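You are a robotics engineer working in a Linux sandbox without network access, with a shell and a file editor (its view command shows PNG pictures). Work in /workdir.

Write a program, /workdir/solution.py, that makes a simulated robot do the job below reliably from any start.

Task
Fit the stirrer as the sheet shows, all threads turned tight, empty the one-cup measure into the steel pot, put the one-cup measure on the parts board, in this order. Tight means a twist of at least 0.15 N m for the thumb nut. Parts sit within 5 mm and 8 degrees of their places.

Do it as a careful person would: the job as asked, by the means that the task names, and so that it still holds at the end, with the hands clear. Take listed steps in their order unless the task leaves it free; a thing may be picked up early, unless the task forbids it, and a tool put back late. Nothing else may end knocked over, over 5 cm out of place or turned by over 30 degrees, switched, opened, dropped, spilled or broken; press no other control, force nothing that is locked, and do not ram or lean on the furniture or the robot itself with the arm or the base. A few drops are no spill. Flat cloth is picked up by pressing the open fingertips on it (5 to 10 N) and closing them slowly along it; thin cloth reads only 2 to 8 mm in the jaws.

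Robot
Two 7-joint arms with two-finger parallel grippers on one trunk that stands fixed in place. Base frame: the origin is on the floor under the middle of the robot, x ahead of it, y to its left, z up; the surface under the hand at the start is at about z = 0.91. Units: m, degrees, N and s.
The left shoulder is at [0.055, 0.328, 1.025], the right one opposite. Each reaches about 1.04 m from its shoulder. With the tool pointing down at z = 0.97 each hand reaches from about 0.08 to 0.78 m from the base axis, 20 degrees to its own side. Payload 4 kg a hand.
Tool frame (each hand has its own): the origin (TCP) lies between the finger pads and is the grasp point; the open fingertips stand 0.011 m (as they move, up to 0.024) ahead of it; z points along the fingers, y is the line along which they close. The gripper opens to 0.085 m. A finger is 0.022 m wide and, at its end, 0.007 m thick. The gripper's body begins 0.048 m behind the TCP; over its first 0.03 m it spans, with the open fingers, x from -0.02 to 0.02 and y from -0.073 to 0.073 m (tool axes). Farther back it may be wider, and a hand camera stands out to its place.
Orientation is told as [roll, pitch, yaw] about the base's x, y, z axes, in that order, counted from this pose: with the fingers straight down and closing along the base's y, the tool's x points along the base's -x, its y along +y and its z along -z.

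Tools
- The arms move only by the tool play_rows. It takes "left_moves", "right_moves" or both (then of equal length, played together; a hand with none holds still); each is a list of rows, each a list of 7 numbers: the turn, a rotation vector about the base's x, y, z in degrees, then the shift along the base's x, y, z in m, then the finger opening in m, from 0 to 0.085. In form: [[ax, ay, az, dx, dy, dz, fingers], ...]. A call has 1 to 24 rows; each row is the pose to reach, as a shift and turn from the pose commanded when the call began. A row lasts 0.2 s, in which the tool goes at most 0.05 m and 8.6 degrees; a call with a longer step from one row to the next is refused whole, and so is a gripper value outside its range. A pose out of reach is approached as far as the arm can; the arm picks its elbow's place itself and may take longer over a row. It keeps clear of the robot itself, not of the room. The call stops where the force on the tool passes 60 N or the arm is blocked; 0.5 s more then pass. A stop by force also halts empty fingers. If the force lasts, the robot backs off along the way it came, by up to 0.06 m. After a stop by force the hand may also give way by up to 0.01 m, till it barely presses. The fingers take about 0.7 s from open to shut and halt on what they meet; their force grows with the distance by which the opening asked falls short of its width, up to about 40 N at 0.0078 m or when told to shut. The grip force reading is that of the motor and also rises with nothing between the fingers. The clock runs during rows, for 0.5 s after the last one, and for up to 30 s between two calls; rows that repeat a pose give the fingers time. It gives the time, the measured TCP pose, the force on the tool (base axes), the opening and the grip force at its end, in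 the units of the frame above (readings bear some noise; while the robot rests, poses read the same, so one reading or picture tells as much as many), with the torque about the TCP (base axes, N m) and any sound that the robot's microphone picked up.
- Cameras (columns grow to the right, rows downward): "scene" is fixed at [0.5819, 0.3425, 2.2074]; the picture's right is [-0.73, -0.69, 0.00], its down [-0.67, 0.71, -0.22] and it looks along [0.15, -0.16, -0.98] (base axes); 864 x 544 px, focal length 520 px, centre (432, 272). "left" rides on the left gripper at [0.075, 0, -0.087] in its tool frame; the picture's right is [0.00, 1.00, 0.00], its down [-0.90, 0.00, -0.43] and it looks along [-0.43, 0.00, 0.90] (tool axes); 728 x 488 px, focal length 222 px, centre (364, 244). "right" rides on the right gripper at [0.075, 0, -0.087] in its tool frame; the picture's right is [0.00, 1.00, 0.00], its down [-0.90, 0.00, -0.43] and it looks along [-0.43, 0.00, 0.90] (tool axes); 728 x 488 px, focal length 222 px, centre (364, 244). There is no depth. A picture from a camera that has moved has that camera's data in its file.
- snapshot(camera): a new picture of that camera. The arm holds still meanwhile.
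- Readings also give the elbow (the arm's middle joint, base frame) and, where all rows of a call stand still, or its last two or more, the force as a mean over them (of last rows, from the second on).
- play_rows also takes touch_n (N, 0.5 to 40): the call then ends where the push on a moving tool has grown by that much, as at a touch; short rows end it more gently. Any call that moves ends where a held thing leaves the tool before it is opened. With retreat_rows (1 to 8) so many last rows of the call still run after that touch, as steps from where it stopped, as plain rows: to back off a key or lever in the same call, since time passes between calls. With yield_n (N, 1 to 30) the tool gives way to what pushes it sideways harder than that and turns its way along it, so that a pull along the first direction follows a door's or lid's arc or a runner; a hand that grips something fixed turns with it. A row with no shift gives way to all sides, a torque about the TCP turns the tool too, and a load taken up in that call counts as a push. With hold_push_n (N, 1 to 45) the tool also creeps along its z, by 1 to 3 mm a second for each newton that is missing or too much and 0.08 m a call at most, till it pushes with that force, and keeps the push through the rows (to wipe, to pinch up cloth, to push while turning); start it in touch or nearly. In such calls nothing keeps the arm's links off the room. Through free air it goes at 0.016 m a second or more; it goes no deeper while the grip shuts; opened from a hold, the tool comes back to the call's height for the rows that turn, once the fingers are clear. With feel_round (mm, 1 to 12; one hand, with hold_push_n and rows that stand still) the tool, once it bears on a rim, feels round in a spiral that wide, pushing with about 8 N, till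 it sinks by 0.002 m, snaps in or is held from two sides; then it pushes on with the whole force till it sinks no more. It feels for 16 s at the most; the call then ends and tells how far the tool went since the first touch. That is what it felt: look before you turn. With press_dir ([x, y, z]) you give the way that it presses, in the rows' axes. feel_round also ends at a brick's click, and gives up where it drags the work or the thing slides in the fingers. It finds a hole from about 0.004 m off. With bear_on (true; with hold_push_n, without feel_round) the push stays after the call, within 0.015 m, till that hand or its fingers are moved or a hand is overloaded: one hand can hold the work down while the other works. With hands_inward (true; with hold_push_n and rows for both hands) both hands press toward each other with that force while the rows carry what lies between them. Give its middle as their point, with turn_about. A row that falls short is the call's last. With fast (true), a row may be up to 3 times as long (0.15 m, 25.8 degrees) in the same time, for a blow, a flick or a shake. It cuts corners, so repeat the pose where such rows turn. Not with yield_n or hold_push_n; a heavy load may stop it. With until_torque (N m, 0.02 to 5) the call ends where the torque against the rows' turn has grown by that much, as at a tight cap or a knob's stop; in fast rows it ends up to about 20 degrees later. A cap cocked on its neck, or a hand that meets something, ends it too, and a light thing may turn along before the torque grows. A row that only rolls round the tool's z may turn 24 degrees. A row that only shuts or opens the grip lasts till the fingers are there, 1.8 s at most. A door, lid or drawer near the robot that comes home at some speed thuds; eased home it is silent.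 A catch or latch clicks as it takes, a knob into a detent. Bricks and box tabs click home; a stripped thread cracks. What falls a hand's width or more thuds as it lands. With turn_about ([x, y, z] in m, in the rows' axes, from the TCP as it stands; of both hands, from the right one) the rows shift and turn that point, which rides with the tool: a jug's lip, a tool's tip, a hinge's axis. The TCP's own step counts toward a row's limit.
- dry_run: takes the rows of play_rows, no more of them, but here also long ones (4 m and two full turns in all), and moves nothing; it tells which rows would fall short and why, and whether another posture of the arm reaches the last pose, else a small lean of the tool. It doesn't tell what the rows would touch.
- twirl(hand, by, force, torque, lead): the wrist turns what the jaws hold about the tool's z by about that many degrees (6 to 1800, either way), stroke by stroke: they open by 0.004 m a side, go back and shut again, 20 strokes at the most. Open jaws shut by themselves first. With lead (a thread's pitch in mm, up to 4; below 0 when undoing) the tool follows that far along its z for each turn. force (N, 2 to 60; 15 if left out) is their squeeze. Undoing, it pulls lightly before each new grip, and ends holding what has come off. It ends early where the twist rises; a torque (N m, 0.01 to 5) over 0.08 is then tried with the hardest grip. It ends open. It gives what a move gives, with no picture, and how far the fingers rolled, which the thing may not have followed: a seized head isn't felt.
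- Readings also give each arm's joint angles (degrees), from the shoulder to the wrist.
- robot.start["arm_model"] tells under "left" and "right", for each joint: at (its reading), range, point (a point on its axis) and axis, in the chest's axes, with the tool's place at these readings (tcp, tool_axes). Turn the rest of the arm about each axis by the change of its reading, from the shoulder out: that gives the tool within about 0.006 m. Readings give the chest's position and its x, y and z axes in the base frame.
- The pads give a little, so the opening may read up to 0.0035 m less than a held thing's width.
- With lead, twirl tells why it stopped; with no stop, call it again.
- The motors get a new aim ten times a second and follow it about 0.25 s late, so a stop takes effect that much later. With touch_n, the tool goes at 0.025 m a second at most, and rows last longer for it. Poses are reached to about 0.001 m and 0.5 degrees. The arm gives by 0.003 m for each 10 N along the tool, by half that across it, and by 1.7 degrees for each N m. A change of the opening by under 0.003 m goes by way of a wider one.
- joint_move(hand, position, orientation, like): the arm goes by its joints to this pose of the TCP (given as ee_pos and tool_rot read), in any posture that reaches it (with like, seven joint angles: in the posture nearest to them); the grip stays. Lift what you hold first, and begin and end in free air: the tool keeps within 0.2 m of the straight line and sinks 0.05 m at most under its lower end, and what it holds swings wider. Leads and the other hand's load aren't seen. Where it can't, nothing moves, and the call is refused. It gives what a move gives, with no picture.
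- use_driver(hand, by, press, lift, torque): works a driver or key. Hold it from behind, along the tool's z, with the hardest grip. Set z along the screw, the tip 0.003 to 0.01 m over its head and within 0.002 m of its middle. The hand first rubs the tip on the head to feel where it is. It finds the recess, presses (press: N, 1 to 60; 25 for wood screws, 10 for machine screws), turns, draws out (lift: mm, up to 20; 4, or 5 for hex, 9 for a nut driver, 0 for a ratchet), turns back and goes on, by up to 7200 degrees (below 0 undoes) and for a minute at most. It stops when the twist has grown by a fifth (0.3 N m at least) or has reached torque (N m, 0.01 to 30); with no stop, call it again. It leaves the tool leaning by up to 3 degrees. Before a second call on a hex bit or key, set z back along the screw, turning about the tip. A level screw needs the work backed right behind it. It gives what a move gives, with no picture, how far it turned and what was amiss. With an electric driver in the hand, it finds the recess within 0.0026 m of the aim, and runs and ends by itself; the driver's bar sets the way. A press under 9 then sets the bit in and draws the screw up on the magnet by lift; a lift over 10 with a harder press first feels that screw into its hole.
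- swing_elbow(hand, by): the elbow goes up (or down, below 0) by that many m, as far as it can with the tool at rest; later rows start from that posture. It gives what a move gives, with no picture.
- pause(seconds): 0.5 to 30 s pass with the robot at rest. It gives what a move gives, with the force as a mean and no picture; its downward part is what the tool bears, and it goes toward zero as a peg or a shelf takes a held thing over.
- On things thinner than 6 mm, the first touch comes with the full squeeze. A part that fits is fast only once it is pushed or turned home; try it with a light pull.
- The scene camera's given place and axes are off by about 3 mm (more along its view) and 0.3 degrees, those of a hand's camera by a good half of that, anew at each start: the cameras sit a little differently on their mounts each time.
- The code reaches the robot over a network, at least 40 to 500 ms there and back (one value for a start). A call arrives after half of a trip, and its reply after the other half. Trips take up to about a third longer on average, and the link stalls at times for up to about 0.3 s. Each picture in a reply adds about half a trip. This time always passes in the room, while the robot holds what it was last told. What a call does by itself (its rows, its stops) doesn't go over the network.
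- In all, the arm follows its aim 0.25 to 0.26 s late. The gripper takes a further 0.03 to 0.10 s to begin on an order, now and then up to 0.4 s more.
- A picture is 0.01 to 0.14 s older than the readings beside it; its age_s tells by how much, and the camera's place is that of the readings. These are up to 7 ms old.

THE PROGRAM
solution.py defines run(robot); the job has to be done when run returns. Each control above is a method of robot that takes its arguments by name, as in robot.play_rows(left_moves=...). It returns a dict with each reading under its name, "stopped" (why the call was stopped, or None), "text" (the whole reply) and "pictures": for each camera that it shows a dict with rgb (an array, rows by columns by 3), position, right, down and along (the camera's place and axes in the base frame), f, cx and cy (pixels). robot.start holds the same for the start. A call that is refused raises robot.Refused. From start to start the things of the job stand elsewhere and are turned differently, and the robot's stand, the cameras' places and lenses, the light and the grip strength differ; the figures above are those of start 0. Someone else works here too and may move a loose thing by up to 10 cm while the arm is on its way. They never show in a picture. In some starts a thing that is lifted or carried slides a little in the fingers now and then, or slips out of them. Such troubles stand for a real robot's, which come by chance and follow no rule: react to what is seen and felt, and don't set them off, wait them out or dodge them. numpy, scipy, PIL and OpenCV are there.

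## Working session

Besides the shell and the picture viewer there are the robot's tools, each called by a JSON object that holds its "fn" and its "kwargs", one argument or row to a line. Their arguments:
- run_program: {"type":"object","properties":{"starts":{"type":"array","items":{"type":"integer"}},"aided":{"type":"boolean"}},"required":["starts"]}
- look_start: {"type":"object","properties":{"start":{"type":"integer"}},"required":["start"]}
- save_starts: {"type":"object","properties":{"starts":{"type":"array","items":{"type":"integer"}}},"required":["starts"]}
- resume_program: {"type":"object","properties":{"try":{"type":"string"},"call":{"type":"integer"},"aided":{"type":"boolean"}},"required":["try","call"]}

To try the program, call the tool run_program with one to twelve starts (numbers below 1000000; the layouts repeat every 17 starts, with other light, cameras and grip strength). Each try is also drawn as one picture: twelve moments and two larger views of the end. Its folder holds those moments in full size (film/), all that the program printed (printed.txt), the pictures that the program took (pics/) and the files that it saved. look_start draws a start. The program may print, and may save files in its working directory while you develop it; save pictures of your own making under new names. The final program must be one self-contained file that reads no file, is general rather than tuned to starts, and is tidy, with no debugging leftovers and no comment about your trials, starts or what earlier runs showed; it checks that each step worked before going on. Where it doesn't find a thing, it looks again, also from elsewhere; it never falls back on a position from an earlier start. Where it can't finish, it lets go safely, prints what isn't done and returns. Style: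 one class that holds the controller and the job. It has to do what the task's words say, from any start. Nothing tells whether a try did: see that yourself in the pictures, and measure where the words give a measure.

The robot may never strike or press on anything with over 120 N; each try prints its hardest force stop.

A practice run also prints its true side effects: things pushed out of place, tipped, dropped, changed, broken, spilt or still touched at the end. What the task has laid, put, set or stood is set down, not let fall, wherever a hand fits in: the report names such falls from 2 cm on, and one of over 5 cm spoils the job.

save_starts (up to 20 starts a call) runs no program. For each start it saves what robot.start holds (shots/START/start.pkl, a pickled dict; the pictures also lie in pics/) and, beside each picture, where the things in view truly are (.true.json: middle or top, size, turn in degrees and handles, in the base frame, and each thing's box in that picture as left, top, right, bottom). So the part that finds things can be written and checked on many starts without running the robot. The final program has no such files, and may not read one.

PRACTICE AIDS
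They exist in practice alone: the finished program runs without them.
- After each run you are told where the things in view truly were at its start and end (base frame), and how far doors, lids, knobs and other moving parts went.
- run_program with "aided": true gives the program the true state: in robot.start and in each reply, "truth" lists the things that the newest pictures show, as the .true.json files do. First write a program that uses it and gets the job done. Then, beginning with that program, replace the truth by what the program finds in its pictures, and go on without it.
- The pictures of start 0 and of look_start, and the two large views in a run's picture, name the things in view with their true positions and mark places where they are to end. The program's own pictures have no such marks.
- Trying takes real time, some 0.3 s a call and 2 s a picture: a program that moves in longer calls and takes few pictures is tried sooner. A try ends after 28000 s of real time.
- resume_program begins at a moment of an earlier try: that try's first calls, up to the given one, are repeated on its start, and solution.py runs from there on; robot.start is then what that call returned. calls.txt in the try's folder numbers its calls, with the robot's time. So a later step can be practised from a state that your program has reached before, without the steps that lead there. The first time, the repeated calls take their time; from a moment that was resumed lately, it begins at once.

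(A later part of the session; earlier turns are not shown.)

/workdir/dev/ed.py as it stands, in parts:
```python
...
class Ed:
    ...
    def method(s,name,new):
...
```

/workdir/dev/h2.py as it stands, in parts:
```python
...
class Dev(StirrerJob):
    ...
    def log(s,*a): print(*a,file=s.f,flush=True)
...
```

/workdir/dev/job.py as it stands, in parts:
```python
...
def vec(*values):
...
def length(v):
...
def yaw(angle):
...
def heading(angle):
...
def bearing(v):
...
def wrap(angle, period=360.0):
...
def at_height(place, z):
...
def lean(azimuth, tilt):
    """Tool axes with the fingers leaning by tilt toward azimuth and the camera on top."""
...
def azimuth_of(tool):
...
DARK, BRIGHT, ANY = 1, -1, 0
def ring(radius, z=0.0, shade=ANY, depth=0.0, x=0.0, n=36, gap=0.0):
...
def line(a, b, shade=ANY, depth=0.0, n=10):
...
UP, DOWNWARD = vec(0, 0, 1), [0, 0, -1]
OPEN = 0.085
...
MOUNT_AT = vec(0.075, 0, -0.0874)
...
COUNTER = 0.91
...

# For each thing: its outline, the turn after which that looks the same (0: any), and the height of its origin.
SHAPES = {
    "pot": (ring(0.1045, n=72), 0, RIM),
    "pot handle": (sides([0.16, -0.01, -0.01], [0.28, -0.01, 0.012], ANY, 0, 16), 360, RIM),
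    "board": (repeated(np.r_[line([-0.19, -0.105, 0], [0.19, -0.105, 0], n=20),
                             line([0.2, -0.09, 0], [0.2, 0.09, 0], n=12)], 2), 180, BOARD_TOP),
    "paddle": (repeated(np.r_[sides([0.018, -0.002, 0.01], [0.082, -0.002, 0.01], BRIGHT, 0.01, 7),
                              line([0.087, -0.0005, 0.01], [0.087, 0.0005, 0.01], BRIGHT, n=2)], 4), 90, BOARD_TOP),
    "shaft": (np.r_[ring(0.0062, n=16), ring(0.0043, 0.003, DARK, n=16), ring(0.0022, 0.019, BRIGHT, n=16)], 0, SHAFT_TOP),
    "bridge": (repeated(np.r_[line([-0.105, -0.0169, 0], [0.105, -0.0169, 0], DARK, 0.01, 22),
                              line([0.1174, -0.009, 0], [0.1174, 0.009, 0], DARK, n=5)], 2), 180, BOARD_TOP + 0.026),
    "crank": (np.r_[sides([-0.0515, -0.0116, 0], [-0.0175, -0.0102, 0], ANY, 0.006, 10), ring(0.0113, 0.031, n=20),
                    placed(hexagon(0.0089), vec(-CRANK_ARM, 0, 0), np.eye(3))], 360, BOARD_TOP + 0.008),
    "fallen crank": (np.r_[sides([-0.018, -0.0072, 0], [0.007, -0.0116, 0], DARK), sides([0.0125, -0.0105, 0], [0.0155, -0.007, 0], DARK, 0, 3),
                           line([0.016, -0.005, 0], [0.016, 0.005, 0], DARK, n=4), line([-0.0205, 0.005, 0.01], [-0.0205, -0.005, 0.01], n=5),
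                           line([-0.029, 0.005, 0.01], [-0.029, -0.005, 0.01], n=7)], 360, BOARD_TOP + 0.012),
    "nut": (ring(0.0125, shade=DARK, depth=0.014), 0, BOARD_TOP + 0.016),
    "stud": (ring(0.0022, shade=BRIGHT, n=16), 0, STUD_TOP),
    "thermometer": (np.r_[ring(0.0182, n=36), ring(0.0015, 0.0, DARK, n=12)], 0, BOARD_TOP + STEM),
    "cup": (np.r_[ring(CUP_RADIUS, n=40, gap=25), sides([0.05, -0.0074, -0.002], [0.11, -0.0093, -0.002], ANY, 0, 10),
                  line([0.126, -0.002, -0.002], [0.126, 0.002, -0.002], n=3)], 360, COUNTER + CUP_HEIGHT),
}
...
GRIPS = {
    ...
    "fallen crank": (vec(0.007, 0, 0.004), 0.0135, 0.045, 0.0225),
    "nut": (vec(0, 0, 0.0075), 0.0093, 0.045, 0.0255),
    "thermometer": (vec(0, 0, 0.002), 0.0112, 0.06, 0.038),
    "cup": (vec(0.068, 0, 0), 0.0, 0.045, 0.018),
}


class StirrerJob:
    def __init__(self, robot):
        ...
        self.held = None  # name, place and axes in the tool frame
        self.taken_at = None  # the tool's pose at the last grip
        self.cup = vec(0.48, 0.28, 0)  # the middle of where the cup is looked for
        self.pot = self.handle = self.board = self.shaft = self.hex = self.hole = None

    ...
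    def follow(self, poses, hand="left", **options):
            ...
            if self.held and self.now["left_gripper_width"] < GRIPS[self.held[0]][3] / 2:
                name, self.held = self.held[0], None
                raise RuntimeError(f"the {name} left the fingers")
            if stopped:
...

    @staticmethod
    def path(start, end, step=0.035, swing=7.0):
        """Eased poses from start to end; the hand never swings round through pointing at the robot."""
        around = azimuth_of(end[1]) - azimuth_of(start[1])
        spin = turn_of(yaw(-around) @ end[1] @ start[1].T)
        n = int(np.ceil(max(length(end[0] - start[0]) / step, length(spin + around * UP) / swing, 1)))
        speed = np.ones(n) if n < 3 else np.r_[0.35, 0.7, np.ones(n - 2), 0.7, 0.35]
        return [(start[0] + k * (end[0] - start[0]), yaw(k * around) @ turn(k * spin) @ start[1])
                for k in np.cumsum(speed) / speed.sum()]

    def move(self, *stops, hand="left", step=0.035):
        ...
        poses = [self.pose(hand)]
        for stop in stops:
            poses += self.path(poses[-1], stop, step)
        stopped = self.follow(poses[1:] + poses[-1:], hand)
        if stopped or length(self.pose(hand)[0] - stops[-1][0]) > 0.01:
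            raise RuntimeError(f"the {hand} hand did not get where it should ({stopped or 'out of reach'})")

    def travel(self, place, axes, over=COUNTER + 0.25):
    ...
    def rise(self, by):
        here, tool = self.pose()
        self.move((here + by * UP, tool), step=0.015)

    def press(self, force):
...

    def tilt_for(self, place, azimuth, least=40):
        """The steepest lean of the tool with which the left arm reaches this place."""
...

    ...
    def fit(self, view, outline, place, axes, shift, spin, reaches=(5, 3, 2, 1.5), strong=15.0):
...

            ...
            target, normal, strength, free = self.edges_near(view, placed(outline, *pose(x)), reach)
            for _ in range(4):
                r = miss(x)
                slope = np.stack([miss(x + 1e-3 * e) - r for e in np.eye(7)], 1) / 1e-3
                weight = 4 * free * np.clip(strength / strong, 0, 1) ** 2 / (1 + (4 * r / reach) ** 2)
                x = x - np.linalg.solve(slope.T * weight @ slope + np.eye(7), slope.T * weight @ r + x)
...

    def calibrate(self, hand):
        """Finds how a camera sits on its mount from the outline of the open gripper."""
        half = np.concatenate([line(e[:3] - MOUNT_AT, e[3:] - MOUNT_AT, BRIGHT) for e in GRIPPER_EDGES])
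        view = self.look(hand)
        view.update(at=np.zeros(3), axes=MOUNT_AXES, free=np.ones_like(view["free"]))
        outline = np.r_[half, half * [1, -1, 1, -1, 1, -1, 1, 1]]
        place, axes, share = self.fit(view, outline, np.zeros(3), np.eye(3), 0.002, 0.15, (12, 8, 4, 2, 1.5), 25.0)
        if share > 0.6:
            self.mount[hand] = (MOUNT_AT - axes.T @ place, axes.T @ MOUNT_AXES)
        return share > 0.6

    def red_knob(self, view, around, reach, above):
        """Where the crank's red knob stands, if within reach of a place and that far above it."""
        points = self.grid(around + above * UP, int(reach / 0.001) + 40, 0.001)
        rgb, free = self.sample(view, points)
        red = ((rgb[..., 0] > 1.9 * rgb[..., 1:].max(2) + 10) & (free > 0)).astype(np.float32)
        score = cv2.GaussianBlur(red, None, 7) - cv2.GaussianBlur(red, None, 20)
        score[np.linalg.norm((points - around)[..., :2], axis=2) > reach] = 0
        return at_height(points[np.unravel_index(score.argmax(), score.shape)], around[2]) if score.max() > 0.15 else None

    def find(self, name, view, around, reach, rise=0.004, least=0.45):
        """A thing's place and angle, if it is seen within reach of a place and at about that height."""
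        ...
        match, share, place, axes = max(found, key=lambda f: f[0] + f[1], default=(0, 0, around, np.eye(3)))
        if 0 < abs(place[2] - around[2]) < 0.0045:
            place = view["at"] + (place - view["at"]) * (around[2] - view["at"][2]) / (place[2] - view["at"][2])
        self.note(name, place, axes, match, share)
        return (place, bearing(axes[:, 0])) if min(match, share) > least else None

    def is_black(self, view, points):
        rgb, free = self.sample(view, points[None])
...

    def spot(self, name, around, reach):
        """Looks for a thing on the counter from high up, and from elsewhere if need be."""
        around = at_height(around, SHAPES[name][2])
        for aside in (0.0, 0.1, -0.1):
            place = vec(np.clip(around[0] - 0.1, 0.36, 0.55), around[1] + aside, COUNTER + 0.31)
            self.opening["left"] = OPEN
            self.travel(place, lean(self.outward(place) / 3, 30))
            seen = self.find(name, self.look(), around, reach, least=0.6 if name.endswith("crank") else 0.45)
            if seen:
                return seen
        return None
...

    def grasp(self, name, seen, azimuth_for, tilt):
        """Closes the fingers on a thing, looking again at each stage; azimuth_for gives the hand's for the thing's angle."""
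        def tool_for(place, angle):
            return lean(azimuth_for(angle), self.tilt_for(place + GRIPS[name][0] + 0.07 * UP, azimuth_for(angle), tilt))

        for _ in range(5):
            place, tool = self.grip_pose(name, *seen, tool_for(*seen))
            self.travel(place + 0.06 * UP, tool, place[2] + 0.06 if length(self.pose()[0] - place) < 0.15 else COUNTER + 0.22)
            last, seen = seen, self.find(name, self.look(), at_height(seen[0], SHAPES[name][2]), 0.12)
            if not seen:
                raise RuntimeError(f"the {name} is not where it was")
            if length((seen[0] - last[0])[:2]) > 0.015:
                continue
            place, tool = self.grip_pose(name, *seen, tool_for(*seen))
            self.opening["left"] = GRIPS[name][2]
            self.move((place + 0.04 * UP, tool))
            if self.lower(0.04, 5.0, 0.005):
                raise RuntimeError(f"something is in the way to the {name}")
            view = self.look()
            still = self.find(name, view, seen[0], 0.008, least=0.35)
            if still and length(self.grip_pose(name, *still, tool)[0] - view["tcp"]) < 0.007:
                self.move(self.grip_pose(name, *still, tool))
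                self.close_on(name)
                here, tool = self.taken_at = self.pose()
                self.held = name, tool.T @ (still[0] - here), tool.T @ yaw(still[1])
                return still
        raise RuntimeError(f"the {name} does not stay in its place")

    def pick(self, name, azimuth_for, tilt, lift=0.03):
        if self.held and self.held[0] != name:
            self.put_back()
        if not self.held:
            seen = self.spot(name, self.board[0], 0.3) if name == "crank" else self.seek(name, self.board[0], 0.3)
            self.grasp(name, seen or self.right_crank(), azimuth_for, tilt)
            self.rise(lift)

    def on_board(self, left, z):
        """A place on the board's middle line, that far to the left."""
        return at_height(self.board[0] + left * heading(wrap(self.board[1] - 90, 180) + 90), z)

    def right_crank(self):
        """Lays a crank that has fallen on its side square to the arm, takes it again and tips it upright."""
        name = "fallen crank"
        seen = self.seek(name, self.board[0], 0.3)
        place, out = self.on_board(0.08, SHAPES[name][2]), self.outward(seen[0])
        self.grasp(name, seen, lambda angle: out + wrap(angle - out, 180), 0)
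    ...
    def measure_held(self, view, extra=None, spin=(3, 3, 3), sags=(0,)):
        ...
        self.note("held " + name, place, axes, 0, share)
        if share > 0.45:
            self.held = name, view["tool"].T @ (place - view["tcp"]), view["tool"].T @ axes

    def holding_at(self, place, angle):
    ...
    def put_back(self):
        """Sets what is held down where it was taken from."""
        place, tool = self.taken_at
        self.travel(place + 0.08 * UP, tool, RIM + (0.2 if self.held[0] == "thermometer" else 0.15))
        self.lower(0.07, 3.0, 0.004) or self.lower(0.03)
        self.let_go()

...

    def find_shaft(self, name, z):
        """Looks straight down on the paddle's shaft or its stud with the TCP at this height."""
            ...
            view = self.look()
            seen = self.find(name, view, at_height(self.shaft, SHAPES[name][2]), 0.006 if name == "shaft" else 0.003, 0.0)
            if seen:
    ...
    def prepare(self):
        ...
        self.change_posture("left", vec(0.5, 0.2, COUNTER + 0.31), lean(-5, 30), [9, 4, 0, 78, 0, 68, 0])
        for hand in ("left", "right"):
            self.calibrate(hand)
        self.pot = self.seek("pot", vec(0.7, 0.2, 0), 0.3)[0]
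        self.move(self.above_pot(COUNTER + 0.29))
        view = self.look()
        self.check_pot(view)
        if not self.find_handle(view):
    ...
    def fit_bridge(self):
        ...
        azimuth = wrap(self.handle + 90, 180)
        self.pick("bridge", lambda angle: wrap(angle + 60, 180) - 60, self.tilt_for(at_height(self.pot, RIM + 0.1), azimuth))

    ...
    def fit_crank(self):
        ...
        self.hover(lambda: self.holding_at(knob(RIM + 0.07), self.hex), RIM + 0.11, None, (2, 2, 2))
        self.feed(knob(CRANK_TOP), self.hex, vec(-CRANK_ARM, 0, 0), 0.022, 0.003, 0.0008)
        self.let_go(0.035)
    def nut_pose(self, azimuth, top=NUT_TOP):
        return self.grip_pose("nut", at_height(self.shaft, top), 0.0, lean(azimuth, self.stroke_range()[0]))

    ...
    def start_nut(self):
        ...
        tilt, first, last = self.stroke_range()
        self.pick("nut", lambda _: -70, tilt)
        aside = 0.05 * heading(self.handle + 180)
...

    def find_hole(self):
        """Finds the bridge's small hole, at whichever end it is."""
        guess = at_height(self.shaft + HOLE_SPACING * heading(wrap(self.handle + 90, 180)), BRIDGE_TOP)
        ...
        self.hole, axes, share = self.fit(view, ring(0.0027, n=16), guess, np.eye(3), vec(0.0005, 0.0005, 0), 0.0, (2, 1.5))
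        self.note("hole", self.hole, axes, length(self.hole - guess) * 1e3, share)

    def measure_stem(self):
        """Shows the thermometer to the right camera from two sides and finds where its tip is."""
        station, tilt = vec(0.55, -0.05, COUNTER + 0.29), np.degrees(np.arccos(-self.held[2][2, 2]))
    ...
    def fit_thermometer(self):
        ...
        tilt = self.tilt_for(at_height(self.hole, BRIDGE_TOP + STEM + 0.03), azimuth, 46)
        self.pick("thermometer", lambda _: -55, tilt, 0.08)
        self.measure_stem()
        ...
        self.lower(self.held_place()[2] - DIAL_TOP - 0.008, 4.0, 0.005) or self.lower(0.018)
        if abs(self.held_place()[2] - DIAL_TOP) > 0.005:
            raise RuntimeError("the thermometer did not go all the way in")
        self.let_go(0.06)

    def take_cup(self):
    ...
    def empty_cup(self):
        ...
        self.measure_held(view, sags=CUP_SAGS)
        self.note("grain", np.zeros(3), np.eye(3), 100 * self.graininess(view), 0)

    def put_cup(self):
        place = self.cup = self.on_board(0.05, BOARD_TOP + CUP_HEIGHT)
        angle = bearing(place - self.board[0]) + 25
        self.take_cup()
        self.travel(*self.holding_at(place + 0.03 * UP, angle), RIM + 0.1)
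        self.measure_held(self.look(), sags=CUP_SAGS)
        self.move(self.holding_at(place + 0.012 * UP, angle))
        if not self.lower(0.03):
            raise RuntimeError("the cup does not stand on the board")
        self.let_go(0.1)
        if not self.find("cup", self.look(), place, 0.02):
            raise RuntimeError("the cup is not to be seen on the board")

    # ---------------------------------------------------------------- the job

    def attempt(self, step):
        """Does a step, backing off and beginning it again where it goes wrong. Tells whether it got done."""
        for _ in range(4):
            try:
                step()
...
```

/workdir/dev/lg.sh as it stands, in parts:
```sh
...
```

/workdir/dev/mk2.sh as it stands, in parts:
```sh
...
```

```bash
cd /workdir/dev; ./lg.sh 035_start124 '== fit_crank' '== start_nut' 200 | head -50; grep -h 'TRUE.*' ../runs/035_start124/log.txt | grep 'thermometer' | head -2; ./lg.sh 035_start128 '== tighten_nut' '== align' 150 | head -70
```

```text
== fit_crank from call 54
 #55 move t124 [0.7198 0.3013 1.1018] az-2.4 tl40.3 F [0.3, 0.3, 0.2] T -0.04 w 0.085
 > shaft [0.7205 0.3011 1.062 ] y0.0 sc0.68 sh0.81 TRUE [0.72 0.301] y-63 z0.933-1.081
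 > hex [0.7205 0.3011 1.062 ] y-61.7 sc0.00 sh0.00 TRUE [0.72 0.301] y-63 z0.933-1.081
 > crank [0.4305 0.0029 0.926 ] y-78.7 sc0.78 sh0.79 TRUE [0.4307 -0.0002] y-78 z0.918-0.962
 > crank [0.4964 -0.0338 0.926 ] y-64.8 sc0.89 sh0.72 TRUE [0.497 -0.0344] y-64 z0.918-0.962
 > crank [0.496 -0.0334 0.926 ] y-64.8 sc0.87 sh0.95 TRUE [0.497 -0.0344] y-64 z0.918-0.962
 #65 move t138 [0.4927 -0.0367 1.0033] az25.2 tl40.0 F [-0.5, 0.2, 0.5] T 0.01 w 0.0454
 #66 lower t140 [0.4938 -0.0367 0.9955] az25.4 tl39.9 F [0.4, 0.2, 0.3] T -0.03 w 0.0454 stopped in row 4 TOUCH
!! fit_crank RuntimeError('something is in the way to the crank')
 truth:
 #67 fingers t141 [0.4931 -0.0378 0.9955] az25.3 tl39.7 F [0.1, -0.1, -0.5] T -0.01 w 0.0605
 #68 move t143 [0.4929 -0.0378 1.0361] az25.3 tl39.7 F [-0.4, 0.5, 0.2] T 0.02 w 0.0605
== fit_crank from call 68
 #69 move t146 [0.7191 0.3021 1.1004] az-2.6 tl40.3 F [0.2, 1.1, -1.5] T -0.01 w 0.0854
 > shaft [0.7204 0.3013 1.062 ] y0.0 sc0.71 sh0.83 TRUE [0.72 0.301] y-63 z0.933-1.081
 > hex [0.7204 0.3013 1.062 ] y-61.7 sc0.00 sh0.00 TRUE [0.72 0.301] y-63 z0.933-1.081
 > crank [0.4969 -0.0333 0.926 ] y-65.3 sc0.83 sh0.84 TRUE [0.497 -0.0344] y-64 z0.918-0.962
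 > crank [0.4967 -0.0335 0.926 ] y-64.6 sc0.87 sh1.00 TRUE [0.497 -0.0344] y-64 z0.918-0.962
 #75 move t156 [0.4911 -0.0364 1.0021] az25.5 tl40.2 F [0.2, -0.6, -0.1] T -0.01 w 0.0451
 #76 lower t158 [0.4927 -0.0369 0.9934] az25.6 tl40.1 F [0.7, 0.0, -0.7] T -0.02 w 0.0451 stopped in row 5 TOUCH
!! fit_crank RuntimeError('something is in the way to the crank')
 truth:
 #77 fingers t159 [0.4925 -0.0373 0.9936] az25.6 tl40.0 F [-0.4, 0.0, -0.2] T 0.0 w 0.0606
 #78 move t161 [0.4932 -0.0374 1.0344] az25.5 tl40.0 F [0.0, 0.8, -0.1] T -0.02 w 0.0606
== fit_crank from call 78
 #79 move t164 [0.7182 0.3053 1.1027] az-2.5 tl40.0 F [-0.7, 0.5, 0.3] T -0.02 w 0.0854
 > shaft [0.7202 0.3012 1.062 ] y0.0 sc0.57 sh0.83 TRUE [0.72 0.301] y-63 z0.933-1.081
 > hex [0.7202 0.3012 1.062 ] y-60.8 sc0.00 sh0.00 TRUE [0.72 0.301] y-63 z0.933-1.081
 > crank [0.4972 -0.0332 0.926 ] y-65.2 sc0.81 sh0.78 TRUE [0.497 -0.0344] y-64 z0.918-0.962
 > crank [0.4968 -0.0332 0.926 ] y-64.5 sc0.88 sh0.90 TRUE [0.497 -0.0344] y-64 z0.918-0.962
 #85 move t174 [0.4921 -0.0362 1.0037] az25.5 tl40.3 F [0.5, -0.2, 0.3] T -0.05 w 0.0455
 #86 lower t177 [0.4924 -0.0331 0.9629] az25.5 tl40.3 F [0.1, 0.4, 0.1] T -0.02 w 0.0455
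 > crank [0.4965 -0.0338 0.926 ] y-64.5 sc0.63 sh1.00 TRUE [0.497 -0.0344] y-64 z0.918-0.962
 #88 move t178 [0.4916 -0.0359 0.9617] az25.5 tl39.8 F [0.0, -0.9, 0.3] T -0.01 w 0.0455
 #89 fingers t180 [0.4917 -0.0359 0.9626] az25.5 tl39.8 F [-0.4, -0.3, 0.0] T 0.0 w 0.0237
 #90 move t181 [0.4907 -0.0369 0.9935] az25.4 tl39.8 F [0.2, -0.4, -1.0] T -0.02 w 0.0237
 > held crank [0.7446 0.2619 1.1149] y-61.0 tl1.1 sc0.00 sh0.97 TRUE [0.744 0.2621] y-61 z1.108-1.152
 > pot [0.7195 0.3006 1.046 ] y0.0 sc0.00 sh0.76 TRUE [0.7196 0.3009] y-64 z0.928-1.072
 #94 move t190 [0.7358 0.2585 1.1306] az29.5 tl39.8 F [0.4, 0.6, -0.3] T 0.02 w 0.0237
 #95 settle t192 [0.7394 0.2592 1.1307] az29.5 tl39.8 F [-0.6, -0.1, -0.3] T -0.04 w 0.0237
 #96 settle t193 [0.7387 0.2586 1.1306] az29.4 tl39.8 F [-0.8, -0.4, -0.7] T 0.02 w 0.0237
 #97 settle t195 [0.7387 0.2587 1.131 ] az29.5 tl39.8 F [-1.0, 0.0, -1.4] T 0.0 w 0.0237
 #98 lower t200 [0.739 0.2598 1.1067] az29.5 tl39.8 F [0.3, 0.7, -0.4] T 0.02 w 0.0237
 #99 lower t202 [0.7388 0.2599 1.1062] az29.6 tl39.8 F [-0.8, -0.4, -0.1] T -0.01 w 0.0237 stopped in row 2 TOUCH
 #100 fingers t203 [0.7389 0.2599 1.1061] az29.6 tl39.8 F [0.1, 0.1, 0.1] T 0.02 w 0.0453
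 #101 move t204 [0.7379 0.2595 1.1428] az29.5 tl39.8 F [-0.1, 0.4, -0.1] T 0.01 w 0.0453
 truth:
== start_nut from call 101
      thermometer TRUE [ 0.456 -0.13 ] y-89 tl4 z0.916-1.044 
      thermometer TRUE [ 0.456 -0.13 ] y-89 tl4 z0.916-1.044 
== tighten_nut from call 96
 #97 move t198 [0.7204 0.2504 1.1558] az-6.6 tl40.2 F [-0.1, -0.1, -1.4] T -0.02 w 0.0852
 > pot [0.7194 0.251 1.046 ] y0.0 sc0.00 sh0.77 TRUE [0.7196 0.2509] y-64 z0.928-1.072
 > crank [0.7405 0.2101 1.071 ] y-62.0 sc0.00 sh0.41 TRUE [0.7403 0.2088] y-63 tl15 z1.049-1.110
 > shaft [0.7192 0.2503 1.062 ] y-62.0 sc0.00 sh0.41 TRUE [0.717 0.254] y-63 z0.933-1.081
 SPY before run down nut-paddle 4 crank-paddle 0 paddle -63
 #100 move t201 [0.7144 0.2459 1.104 ] az29.4 tl39.7 F [-0.1, -0.5, -0.4] T 0.01 w 0.0364
 #101 fingers t202 [0.7145 0.2462 1.1041] az29.4 tl39.7 F [-0.1, -1.1, 0.3] T -0.02 w 0.0256
 #102 run_nut_down t208 [0.7139 0.2472 1.1017] az29.3 tl39.8 F [1.0, 0.3, 0.3] T -0.01 w 0.036
 #103 fingers t209 [0.7141 0.2467 1.1013] az29.3 tl39.8 F [0.1, -0.7, 0.2] T -0.02 w 0.0258
 #104 run_nut_down t214 [0.714 0.2486 1.1029] az29.6 tl40.1 F [0.2, -1.0, 0.1] T -0.01 w 0.0358
 #105 fingers t215 [0.714 0.2479 1.1019] az29.6 tl40.1 F [0.1, -0.6, 0.0] T 0.02 w 0.0261
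 #106 run_nut_down t220 [0.7146 0.2467 1.102 ] az29.2 tl40.3 F [-1.3, -0.4, -0.8] T 0.04 w 0.0354
 #107 fingers t222 [0.7141 0.2472 1.1015] az29.4 tl40.3 F [0.0, 0.0, -0.6] T -0.02 w 0.0257
 #108 run_nut_down t227 [0.7135 0.2477 1.1024] az29.1 tl40.0 F [-0.3, -0.2, -0.2] T -0.02 w 0.0363
 #109 fingers t228 [0.7136 0.247 1.1015] az29.0 tl39.9 F [-0.3, 0.8, -0.8] T 0.0 w 0.0255
 #110 run_nut_down t233 [0.7134 0.2474 1.102 ] az29.2 tl40.0 F [0.7, 0.6, 0.4] T 0.01 w 0.0354
 #111 fingers t234 [0.7137 0.2474 1.1022] az29.2 tl40.0 F [0.2, 0.0, 0.9] T 0.02 w 0.0251
 #112 run_nut_down t240 [0.7138 0.2476 1.1018] az29.4 tl39.9 F [-0.4, 0.8, -0.3] T -0.04 w 0.0359
 #113 fingers t241 [0.7137 0.2474 1.101 ] az29.4 tl39.9 F [-0.2, 0.4, -0.9] T 0.02 w 0.0256
 #114 run_nut_down t246 [0.7146 0.2481 1.1016] az29.6 tl40.2 F [0.2, 0.6, -1.0] T -0.02 w 0.0365
 #115 fingers t247 [0.7144 0.2476 1.1019] az29.6 tl40.2 F [0.1, -1.6, 0.5] T 0.04 w 0.0256
 #116 run_nut_down t252 [0.7135 0.2474 1.1017] az29.4 tl40.0 F [-0.2, 1.4, -0.5] T -0.01 w 0.0362
 #117 fingers t254 [0.7135 0.247 1.101 ] az29.3 tl39.9 F [0.3, -0.4, 0.3] T 0.02 w 0.0257
 #118 run_nut_down t259 [0.7142 0.2482 1.1033] az29.1 tl39.9 F [0.2, -0.6, -0.3] T 0.01 w 0.0365
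 #119 fingers t260 [0.7143 0.2473 1.1022] az29.1 tl39.9 F [0.1, 0.8, -0.5] T 0.04 w 0.0253
 #120 run_nut_down t266 [0.7139 0.2486 1.1017] az29.8 tl40.2 F [0.3, 0.3, -0.5] T -0.03 w 0.0363
 #121 fingers t267 [0.7138 0.2476 1.1019] az29.6 tl40.2 F [-0.6, 0.2, 0.9] T 0.02 w 0.0255
 #122 run_nut_down t272 [0.7134 0.2478 1.1014] az29.3 tl39.7 F [-0.2, -0.1, -0.8] T -0.05 w 0.0363
 #123 fingers t273 [0.7134 0.2474 1.1012] az29.3 tl39.7 F [0.1, -0.4, 0.6] T 0.05 w 0.0257
 #124 run_nut_down t278 [0.7139 0.2469 1.1011] az29.4 tl40.1 F [-0.3, 0.7, 1.1] T 0.03 w 0.0355
 #125 fingers t279 [0.7139 0.2474 1.1021] az29.4 tl40.0 F [-0.4, 0.2, 0.4] T 0.04 w 0.0253
 #126 run_nut_down t285 [0.7147 0.2474 1.1013] az29.3 tl40.3 F [1.3, 1.0, -0.8] T -0.01 w 0.036
 #127 fingers t286 [0.7143 0.247 1.1015] az29.2 tl40.3 F [-1.0, -0.3, 1.4] T 0.01 w 0.0257
 #128 run_nut_down t291 [0.7142 0.2478 1.1014] az29.3 tl39.8 F [0.4, 0.7, 0.4] T 0.0 w 0.0358
 #129 fingers t292 [0.7141 0.2475 1.1011] az29.3 tl39.8 F [0.3, 0.0, 0.4] T -0.01 w 0.0257
 #130 run_nut_down t298 [0.7139 0.2478 1.1013] az29.2 tl39.9 F [-0.6, 0.5, 0.9] T 0.03 w 0.0361
 #131 fingers t299 [0.714 0.2472 1.102 ] az29.2 tl39.9 F [-0.3, -0.3, 1.1] T -0.02 w 0.026
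 #132 run_nut_down t304 [0.7129 0.2474 1.1012] az29.8 tl40.4 F [-0.2, -0.1, 0.4] T 0.02 w 0.0361
 #133 fingers t305 [0.7134 0.2472 1.102 ] az29.7 tl40.1 F [0.2, 0.7, 2.3] T 0.01 w 0.0255
 #134 run_nut_down t310 [0.7143 0.2478 1.1014] az29.1 tl39.8 F [0.4, -0.2, 0.7] T 0.03 w 0.0361
 #135 fingers t312 [0.7143 0.2474 1.1012] az29.0 tl39.8 F [-0.6, -0.4, -0.4] T 0.04 w 0.0255
 #136 run_nut_down t317 [0.7138 0.2483 1.1017] az29.4 tl40.4 F [-0.2, -0.1, 0.0] T -0.03 w 0.0356
 #137 fingers t318 [0.7136 0.2475 1.1017] az29.5 tl40.3 F [-0.6, -0.4, -0.5] T 0.02 w 0.0249
 #138 run_nut_down t323 [0.7137 0.2472 1.1008] az29.6 tl39.8 F [0.1, 0.2, 0.0] T 0.03 w 0.0362
 #139 fingers t325 [0.714 0.2465 1.1016] az29.5 tl39.8 F [0.5, -0.5, 0.3] T 0.01 w 0.0258
 #140 run_nut_down t330 [0.7141 0.2474 1.1017] az29.3 tl40.0 F [0.4, -0.2, 0.5] T 0.01 w 0.0357
 #141 fingers t331 [0.7135 0.2477 1.101 ] az29.3 tl40.0 F [0.8, 0.4, 0.3] T -0.01 w 0.0258
 #142 run_nut_down t336 [0.7146 0.2479 1.1021] az29.4 tl40.2 F [0.6, 0.2, 1.2] T 0.01 w 0.0364
 #143 fingers t337 [0.7142 0.2476 1.1022] az29.4 tl40.1 F [-0.6, 0.1, -0.5] T -0.02 w 0.0254
 #144 run_nut_down t343 [0.7134 0.2482 1.1016] az29.3 tl40.0 F [0.3, 1.5, -0.7] T -0.06 w 0.036
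 #145 fingers t344 [0.7144 0.2469 1.1012] az29.2 tl40.0 F [-0.1, -0.4, 0.2] T 0.0 w 0.0257
 #146 run_nut_down t349 [0.713 0.2484 1.102 ] az29.4 tl39.9 F [-0.2, 0.3, -0.3] T -0.02 w 0.037
 #147 fingers t350 [0.7135 0.2474 1.1018] az29.4 tl39.8 F [0.5, -1.0, 0.6] T 0.02 w 0.0256
 #148 run_nut_down t356 [0.7139 0.2476 1.1014] az28.9 tl40.3 F [-0.4, 0.6, -0.2] T 0.03 w 0.0361
 #149 fingers t357 [0.7136 0.2472 1.1014] az29.0 tl40.4 F [-0.6, 0.0, -0.1] T -0.03 w 0.0254
 #150 run_nut_down t362 [0.7139 0.2482 1.1021] az29.5 tl40.1 F [0.4, 0.3, 0.3] T 0.02 w 0.0357
 #151 fingers t364 [0.7139 0.2475 1.102 ] az29.4 tl40.1 F [0.1, -0.3, -0.3] T -0.01 w 0.0256
 #152 run_nut_down t369 [0.714 0.248 1.1017] az29.2 tl39.6 F [-0.2, -0.2, 0.2] T -0.05 w 0.0359
 #153 fingers t370 [0.7144 0.2474 1.1011] az29.2 tl39.6 F [0.4, 0.0, 0.3] T 0.0 w 0.026
 #154 run_nut_down t375 [0.7134 0.2474 1.1025] az29.2 tl40.1 F [-0.6, 0.4, -1.0] T 0.0 w 0.0359
 #155 fingers t376 [0.7137 0.2471 1.1018] az29.3 tl40.1 F [-1.1, -0.6, 0.2] T 0.01 w 0.0256
 #156 run_nut_down t382 [0.7136 0.2488 1.1017] az29.6 tl40.1 F [0.3, 0.0, -0.5] T -0.03 w 0.0362
 #157 fingers t383 [0.7132 0.2474 1.1018] az29.5 tl40.0 F [-0.2, -0.4, 0.9] T 0.03 w 0.026
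 #158 run_nut_down t388 [0.7143 0.2477 1.1018] az29.4 tl40.1 F [-0.4, -1.0, 0.0] T -0.03 w 0.0355
 #159 fingers t389 [0.7142 0.2469 1.1009] az29.4 tl40.0 F [0.2, 1.1, -0.5] T -0.01 w 0.0255
 #160 run_nut_down t394 [0.7143 0.2487 1.1021] az29.5 tl40.0 F [0.7, -0.4, 0.2] T 0.01 w 0.0365
 #161 fingers t396 [0.7141 0.2479 1.1023] az29.3 tl40.0 F [-0.7, -0.2, 0.6] T 0.01 w 0.0257
 #162 run_nut_down t397 [0.7133 0.2491 1.1019] az12.0 tl40.9 F [-0.8, 0.0, 0.0] T -0.01 w 0.0257 stopped in row 6 TORQUE
 #163 fingers t398 [0.7144 0.2493 1.1022] az12.2 tl40.9 F [0.1, 1.4, 0.5] T 0.01 w 0.0365
```

```bash
cd /workdir/dev; cp job.py job_035.py; cat > e1.py <<'E'
from ed import *
with Ed() as rep:
    # heights relative to the support
    rep('# For each thing: its outline, the turn after which that looks the same (0: any), and the height of its origin.',
        '# For each thing: its outline, the turn after which that looks the same (0: any), how high its origin stands.')
    rep('(ring(0.1045, n=72), 0, RIM)','(ring(0.1045, n=72), 0, RIM - COUNTER)')
    rep('ANY, 0, 16), 360, RIM)','ANY, 0, 16), 360, RIM - COUNTER)')
    rep('2), 180, BOARD_TOP),','2), 180, BOARD_TOP - COUNTER),')
    rep('4), 90, BOARD_TOP),','4), 90, 0.0),')
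    rep('n=16)], 0, SHAFT_TOP),','n=16)], 0, SHAFT_TOP - COUNTER),')
    rep('180, BOARD_TOP + 0.026)','180, 0.026)')
    rep('360, BOARD_TOP + 0.008)','360, 0.008)')
    rep('360, BOARD_TOP + 0.012)','360, 0.012)')
    rep('0, BOARD_TOP + 0.016)','0, 0.016)')
    rep('n=16), 0, STUD_TOP),','n=16), 0, STUD_TOP - COUNTER),')
    rep('0, BOARD_TOP + STEM)','0, STEM)')
    rep('360, COUNTER + CUP_HEIGHT)','360, CUP_HEIGHT)')
    rep('''"nut": (vec(0, 0, 0.0075), 0.0093''','''"nut": (vec(0, 0, 0.006), 0.0093''')
    rep('''"thermometer": (vec(0, 0, 0.002), 0.0112''','''"thermometer": (vec(0, 0, -0.003), 0.0112''')
    rep('''    "cup": (vec(0.068, 0, 0), 0.0, 0.045, 0.018),
}
''','''    "cup": (vec(0.068, 0, 0), 0.0, 0.045, 0.018),
}
# The height at which each part comes to rest in the pot.
SEATS = {"paddle": POT_FLOOR, "bridge": BRIDGE_TOP, "crank": CRANK_TOP, "nut": NUT_TOP + 0.006, "thermometer": DIAL_TOP}
''')
    rep('''        self.taken_at = None  # the tool's pose at the last grip
''','''        self.lost = None  # the same of what has just left the fingers, and the tool's pose then
        self.taken_at = None  # the tool's pose at the last grip
        self.retries = 0  # of the present step
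''')
    rep('''                name, self.held = self.held[0], None
                raise RuntimeError(f"the {name} left the fingers")''','''                self.lost, self.held = (self.held, self.pose()), None
                raise RuntimeError(f"the {self.lost[0][0]} left the fingers")''')
    rep('''        for stop in stops:
            poses += self.path(poses[-1], stop, step)
''','''        for stop in stops:
            poses += self.path(poses[-1], stop, step)
        if hand == "left":
            limit = max(LONGEST + 0.01, self.stretch(*poses[0]), self.stretch(*poses[-1]))
            poses = [self.within(limit, *pose) for pose in poses]
''')
    rep('''        self.move((here + by * UP, tool), step=0.015)
''','''        self.follow(self.path((here, tool), (here + by * UP, tool), 0.015) + [(here + by * UP, tool)])
        if self.pose()[0][2] < here[2] + by / 2 - 0.002:
            raise RuntimeError("the hand cannot rise")
''')
    rep('''    def tilt_for(self''','''    @staticmethod
    def within(limit, place, axes):
        """A pose, drawn toward the shoulder where it would stretch the left arm beyond this limit."""
        wrist = place - WRIST_TO_TCP * axes[:, 2] - SHOULDER
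        share = np.sqrt(max(limit ** 2 - wrist[2] ** 2, 0)) / length(wrist[:2])
        return place - max(1 - share, 0) * at_height(wrist, 0), axes

    def tilt_for(self''')
    rep.method('calibrate','''
    def calibrate(self, hand):
        """Finds how a camera sits on its mount from the outline of the open gripper, before another background if need be."""
        half = np.concatenate([line(e[:3] - MOUNT_AT, e[3:] - MOUNT_AT, BRIGHT) for e in GRIPPER_EDGES])
        outline = np.r_[half, half * [1, -1, 1, -1, 1, -1, 1, 1]]
        (here, tool), fits = self.pose(hand), []
        for aside in (0.0, -0.08, 0.08):
            if aside:
                self.move((here + vec(0, aside, 0), tool), hand=hand)
            view = self.look(hand)
            view.update(at=np.zeros(3), axes=MOUNT_AXES, free=np.ones_like(view["free"]))
            fits += [self.fit(view, outline, guess, np.eye(3), 0.002, 0.15, (12, 8, 4, 2, 1.5), 25.0)
                     for guess in 0.003 * np.r_[np.zeros((1, 3)), np.eye(3), -np.eye(3)]]
            place, axes, share = max(fits, key=lambda fitted: fitted[2])
            self.note("mount", -axes.T @ place * 1e3, axes, 0, share)
            if share > 0.7:
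                break
        if share < 0.45:
            raise RuntimeError(f"the {hand} gripper is not to be made out in its camera")
        self.mount[hand] = (MOUNT_AT - axes.T @ place, axes.T @ MOUNT_AXES)
''')
    rep('''        if 0 < abs(place[2] - around[2]) < 0.0045:
            place = view["at"] + (place - view["at"]) * (around[2] - view["at"][2]) / (place[2] - view["at"][2])
        self.note(name, place, axes, match, share)
''','''        place = self.levelled(view, place, around[2])
        self.note(name, place, axes, match, share)
''')
    rep('''    def is_black(self''','''    @staticmethod
    def levelled(view, place, z):
        """A picture tells depth poorly: a place seen near a known height is moved to it along the line of sight."""
        if abs(place[2] - z) > 0.0045:
            return place
        return view["at"] + (place - view["at"]) * (z - view["at"][2]) / (place[2] - view["at"][2])

    def is_black(self''')
    rep('''    def spot(self, name, around, reach):
        """Looks for a thing on the counter from high up, and from elsewhere if need be."""
        around = at_height(around, SHAPES[name][2])
''','''    def standing(self, name, place):
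        """The origin of a thing that stands at this place, be that in the pot, on the board or on the counter."""
        if name in SEATS and length((place - self.pot)[:2]) < 0.1:
            return at_height(place, SEATS[name])
        raised = name in GRIPS and all(abs((place - self.board[0]) @ yaw(self.board[1]))[:2] < (0.2, 0.105))
        return at_height(place, (BOARD_TOP if raised else COUNTER) + SHAPES[name][2])

    def spot(self, name, around, reach):
        """Looks for a thing on the counter from high up, and from elsewhere if need be."""
        around = self.standing(name, around)
''')
    rep('least=0.6 if name.endswith("crank") else 0.45)','least=0.6 if name.endswith(("crank", "thermometer")) else 0.45)')
    rep.method('grasp','''
    def grasp(self, name, seen, azimuth_for, tilt):
        """Closes the fingers on a thing, looking again at each stage; azimuth_for gives the hand's for the thing's angle."""
        def approach(place, angle):
            """The grip's pose, and a place over it at which the gripper is clear of the thermometer in its stand."""
            aim = place + yaw(angle) @ GRIPS[name][0]
            over = max(aim[2] + 0.06, COUNTER + (0.0 if name == "cup" else 0.16))
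            tool = lean(azimuth_for(angle), self.tilt_for(at_height(aim, over + 0.01), azimuth_for(angle), tilt))
            grip, _ = self.grip_pose(name, place, angle, tool)
            return grip, tool, at_height(grip, over)

        for _ in range(5):
            grip, tool, above = approach(*seen)
            self.travel(above, tool, above[2] if length(self.pose()[0] - above) < 0.15 else max(above[2], COUNTER + 0.22))
            last, seen = seen, self.find(name, self.look(), self.standing(name, seen[0]), 0.12)
            if not seen:
                raise RuntimeError(f"the {name} is not where it was")
            if length((seen[0] - last[0])[:2]) > 0.015:
                continue
            grip, tool, above = approach(*seen)
            self.opening["left"] = GRIPS[name][2]
            self.move((above - 0.01 * UP, tool))
            if self.lower(above[2] - 0.01 - grip[2], 5.0, 0.005):
                raise RuntimeError(f"something is in the way to the {name}")
            view = self.look()
            still = self.find(name, view, seen[0], 0.008, least=0.35)
            if still and length(self.grip_pose(name, *still, tool)[0] - view["tcp"]) < 0.007:
                self.move(self.grip_pose(name, *still, tool))
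                self.close_on(name)
                here, tool = self.taken_at = self.pose()
                self.held = name, tool.T @ (still[0] - here), tool.T @ yaw(still[1])
                return still
        raise RuntimeError(f"the {name} does not stay in its place")
''')
    rep.method('pick','''
    def pick(self, name, azimuth_for, tilt, lift=0.03):
        if not self.held:
            self.grasp(name, self.ready_crank() if name == "crank" else self.seek(name, self.board[0], 0.3), azimuth_for, tilt)
            self.rise(lift)

    def retake(self):
        """Takes a part again as it was held, if it has left the fingers over the pot and come to rest in its place."""
        ((name, _, turned), (here, tool)), self.lost = self.lost, None
        if name not in ("paddle", "bridge", "crank", "nut") or length((here - self.pot)[:2]) > 0.1:
            return
        seen = self.find(name, self.look_into_pot(), self.standing(name, self.pot), 0.06, least=0.55)
        if seen:
            was, period = bearing(tool @ turned[:, 0]), SHAPES[name][1]
            self.grasp(name, seen, lambda angle: azimuth_of(tool) + (wrap(angle - was, period) if period else 0), 40)
            self.rise(0.03)
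''')
    rep.method('right_crank','''
    def set_down(self, place, angle):
        self.travel(*self.holding_at(place + 0.022 * UP, angle), max(self.pose()[0][2] + 0.025, COUNTER + 0.08))
        self.lower(0.032)
        self.let_go()

    def ready_crank(self):
        """Finds the crank and, where the hand cannot take it as it lies, stands it anew on the board's cleared end."""
        seen = self.spot("crank", self.board[0], 0.3) or self.right_crank()
        place, awkward = self.standing("crank", self.on_board(0.09)), self.retries > 1
        while awkward or abs(wrap(-100 - seen[1])) > 30:
            twist = np.clip(wrap(-90 - seen[1]), -70, 70)
            azimuth = self.outward(seen[0]) - twist / 2
            angle = self.grasp("crank", seen, lambda _: azimuth, 20)[1] + twist
            self.set_down(place, angle)
            seen, awkward = (place, angle), False
        return seen

    def right_crank(self):
        """Lays a crank that has fallen on its side square to the arm, takes it again and tips it upright."""
        name = "fallen crank"
        seen = self.seek(name, self.board[0], 0.3)
        place, out = self.standing(name, self.on_board(0.09)), self.outward(seen[0])
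        self.grasp(name, seen, lambda angle: out + wrap(angle - out, 180), 0)
        self.set_down(place, out - 80)
        self.grasp(name, (place, out - 80), lambda angle: angle, -14)
        self.travel(place + 0.05 * UP, lean(-80, 68), COUNTER + 0.08)
        self.lower(0.045)
        self.let_go()
        return self.seek("crank", place, 0.1)
''')
    rep('''    def on_board(self, left, z):
        """A place on the board's middle line, that far to the left."""
        return at_height(self.board[0] + left * heading(wrap(self.board[1] - 90, 180) + 90), z)
''','''    def on_board(self, left):
        """A place on the board's middle line, that far to the left."""
        return self.board[0] + left * heading(wrap(self.board[1] - 90, 180) + 90)
''')
    rep('''        if share > 0.45:
            self.held = name,''','''        if share > 0.45:
            place = self.levelled(view, place, (view["tcp"] + view["tool"] @ offset)[2])
            self.held = name,''')
    rep('''        """Sets what is held down where it was taken from."""
        place, tool = self.taken_at
''','''        """Sets what is held down where it was taken from."""
        if not self.held:
            return
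        place, tool = self.taken_at
''')
    rep('''    def find_shaft(self''','''    def look_into_pot(self):
        self.opening["left"] = OPEN
        self.travel(*self.above_pot(RIM + 0.11), RIM + 0.1)
        view = self.look()
        self.check_pot(view)
        return view

    def find_shaft(self''')
    rep('at_height(self.shaft, SHAPES[name][2]), 0.006','at_height(self.shaft, COUNTER + SHAPES[name][2]), 0.006')
    rep('''        self.opening["left"] = OPEN
        self.move(self.above_pot(RIM + 0.11))
        view = self.look()
        self.check_pot(view)
        knob =''','''        view = self.look_into_pot()
        knob =''')
    rep('''        for hand in ("left", "right"):
            self.calibrate(hand)
        self.pot = self.seek("pot", vec(0.7, 0.2, 0), 0.3)[0]
        self.move(self.above_pot(COUNTER + 0.29))
        view = self.look()
''','''        self.pot = at_height(self.seek("pot", vec(0.7, 0.2, 0), 0.3)[0], RIM)
        self.move(self.above_pot(COUNTER + 0.29))
        for hand in ("left", "right"):
            self.calibrate(hand)
        view = self.look()
''')
    rep('lambda angle: wrap(angle + 60, 180) - 60,','lambda angle: wrap(angle + 50, 180) - 50,')
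    rep('0.022, 0.003, 0.0008)','0.022, 0.0035, 0.0008)')
    rep('''        return self.grip_pose("nut", at_height(self.shaft, top), 0.0''','''        return self.grip_pose("nut", at_height(self.shaft, top + 0.0015), 0.0''')
    rep('lambda _: -70, tilt)','lambda _: -70 + 20 * self.retries, tilt)')
    rep('''    def find_hole(self):
        """Finds the bridge's small hole, at whichever end it is."""''','''    def thermometer_is_in(self):
        """Finds the bridge's small hole and tells whether the thermometer's dial stands over it."""''')
    rep('''        self.note("hole", self.hole, axes, length(self.hole - guess) * 1e3, share)
''','''        self.note("hole", self.hole, axes, length(self.hole - guess) * 1e3, share)
        dial = self.find("thermometer", view, at_height(guess, DIAL_TOP), 0.006, least=0.6)
        return bool(dial) and length(dial[0] - at_height(guess, DIAL_TOP)) < 0.006
''')
    rep('''        if not self.held:
            self.find_hole()
''','''        if not self.held and self.thermometer_is_in():
            return
''')
    rep('lambda _: -55, tilt, 0.08)','lambda _: -55 + 15 * self.retries, tilt, 0.08)')
    rep('''        if abs(self.held_place()[2] - DIAL_TOP) > 0.005:
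            raise RuntimeError("the thermometer did not go all the way in")
        self.let_go(0.06)
''','''        if self.held_place()[2] > DIAL_TOP + 0.015:
            raise RuntimeError("the thermometer did not go all the way in")
        self.let_go(0.06)
        if not self.thermometer_is_in():
            raise RuntimeError("the thermometer is not to be seen in its place")
''')
    rep('''        self.note("grain", np.zeros(3), np.eye(3), 100 * self.graininess(view), 0)
''','''        self.note("grain", np.zeros(3), np.eye(3), 100 * self.graininess(view), 0)
        if self.graininess(view) > 0.05:
            raise RuntimeError("the cup is not empty yet")
''')
    rep.method('put_cup','''
    def put_cup(self):
        self.take_cup()
        for _ in range(3):
            place = self.cup = self.standing("cup", self.on_board(0.05))
            angle = bearing(place - self.board[0]) + 25
            self.travel(*self.holding_at(place + 0.14 * UP, angle), RIM + 0.1)
            view, last = self.look(), self.board
            self.measure_held(view, sags=CUP_SAGS)
            self.board = self.find("board", view, last[0], 0.12, 0.0) or last
            if length(self.board[0] - last[0]) < 0.015:
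                break
        self.move(self.holding_at(place + 0.015 * UP, angle))
        if not self.lower(0.035):
            raise RuntimeError("the cup does not stand on the board")
        self.let_go(0.1)
        if not self.find("cup", self.look(), place, 0.02):
            raise RuntimeError("the cup is not to be seen on the board")
''')
    rep('''        for _ in range(4):
            try:
                step()
''','''        for self.retries in range(4):
            try:
                if self.lost:
                    self.retake()
                step()
''')
E
python3 e1.py; grep -n "SHAPES\[name\]\[2\]\|SHAPES\[.*\]\[2\]" job.py; python3 - <<'E'
import glob,re
from collections import defaultdict
D=defaultdict(list)
for f in glob.glob('/workdir/runs/03[45]*/log.txt'):
    prev=''
    for l in open(f):
        m=re.match(r'\s+> (\w+) \[.*sc([\d.]+) sh([\d.]+)',l)
        if 'move<' in l: prev='spot' if 'spot' in l else 'other'
        if m and prev=='spot': D[m[1]].append(min(float(m[2]),float(m[3])))
for k,v in D.items(): print(k,sorted(v)[:12])
E
```

```text
465:        return at_height(place, (BOARD_TOP if raised else COUNTER) + SHAPES[name][2])
688:            seen = self.find(name, view, at_height(self.shaft, COUNTER + SHAPES[name][2]), 0.006 if name == "shaft" else 0.003, 0.0)
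pot [0.65, 0.68, 0.68, 0.72, 0.73, 0.74, 0.78, 0.78, 0.79, 0.85, 0.86, 0.88]
board [0.8, 0.84, 0.84, 0.84, 0.86, 0.86, 0.86, 0.88, 0.88, 0.88, 0.9, 0.9]
paddle [0.66, 0.7, 0.72, 0.74, 0.74, 0.75, 0.75, 0.75, 0.75, 0.75, 0.76, 0.76]
bridge [0.59, 0.64, 0.69, 0.7, 0.7, 0.72, 0.72, 0.73, 0.74, 0.75, 0.75, 0.76]
crank [0.24, 0.78, 0.78, 0.78, 0.8, 0.81, 0.82, 0.82, 0.82, 0.82, 0.82, 0.83]
nut [0.78, 0.79, 0.79, 0.79, 0.83, 0.85, 0.88, 0.89, 0.89, 0.9, 0.9]
thermometer [0.39, 0.4, 0.43, 0.44, 0.48, 0.51, 0.6, 0.6, 0.64, 0.65, 0.65, 0.67]
cup [0.72, 0.72, 0.78, 0.79, 0.79, 0.83, 0.84, 0.87, 0.89, 0.9]
```

```bash
cd /workdir/dev; cat > e2.py <<'E'
from ed import *
with Ed() as rep:
    rep('least=0.6 if name.endswith(("crank", "thermometer")) else 0.45)','least=0.55)')
    rep.method('pick','''
    def pick(self, name, azimuth_for, tilt, lift=0.03):
        if self.held:
            return
        try:
            seen = self.ready_crank() if name == "crank" else self.seek(name, self.board[0], 0.3)
        finally:
            self.put_back()
        self.grasp(name, seen, azimuth_for, tilt)
        self.rise(lift)
''')
E
python3 e2.py; cat > x2.py <<'E'

# experiment: watch the crank at each stroke; drop the crank once at its first lift
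_c=Dev.close_on
def close_on(s,name):
    _c(s,name)
    if name=='nut' and getattr(s,'watch',0): s.spy('stroke z%.4f crank tl%d z%.3f nut z%.3f'%(s.pose()[0][2],s.T['crank arm']['tilt'],s.T['crank arm']['foot_top_z'][0],s.T['thumb nut']['foot_top_z'][1]))
Dev.close_on=close_on
_r=Dev.run_nut_down
def run_nut_down(s):
    s.watch=1; _r(s); s.watch=0
Dev.run_nut_down=run_nut_down
_t=Dev.tighten_nut
def tighten_nut(s):
    _t(s); s.spy('tight')
Dev.tighten_nut=tighten_nut
_p=Dev.pick
def pick(s,name,*a):
    _p(s,name,*a)
    if name=='crank' and not getattr(s,'dropped',0) and s.pot[1]<0.17:
        s.dropped=1; p,R=s.pose(); s.move((p,turn(70*R[:,1])@R)) if 0 else None
        s.move((p+0.005*UP,lean(-40,R[2,2]*0+40))); s.move((p+0.01*UP,lean(-40,-20)))
        s.fingers(0.045); raise RuntimeError('test drop')
Dev.pick=pick
E
./mk2.sh x2.py; python3 -c "import ast;ast.parse(open('/workdir/solution.py').read())"
```

```text
(no output)
```

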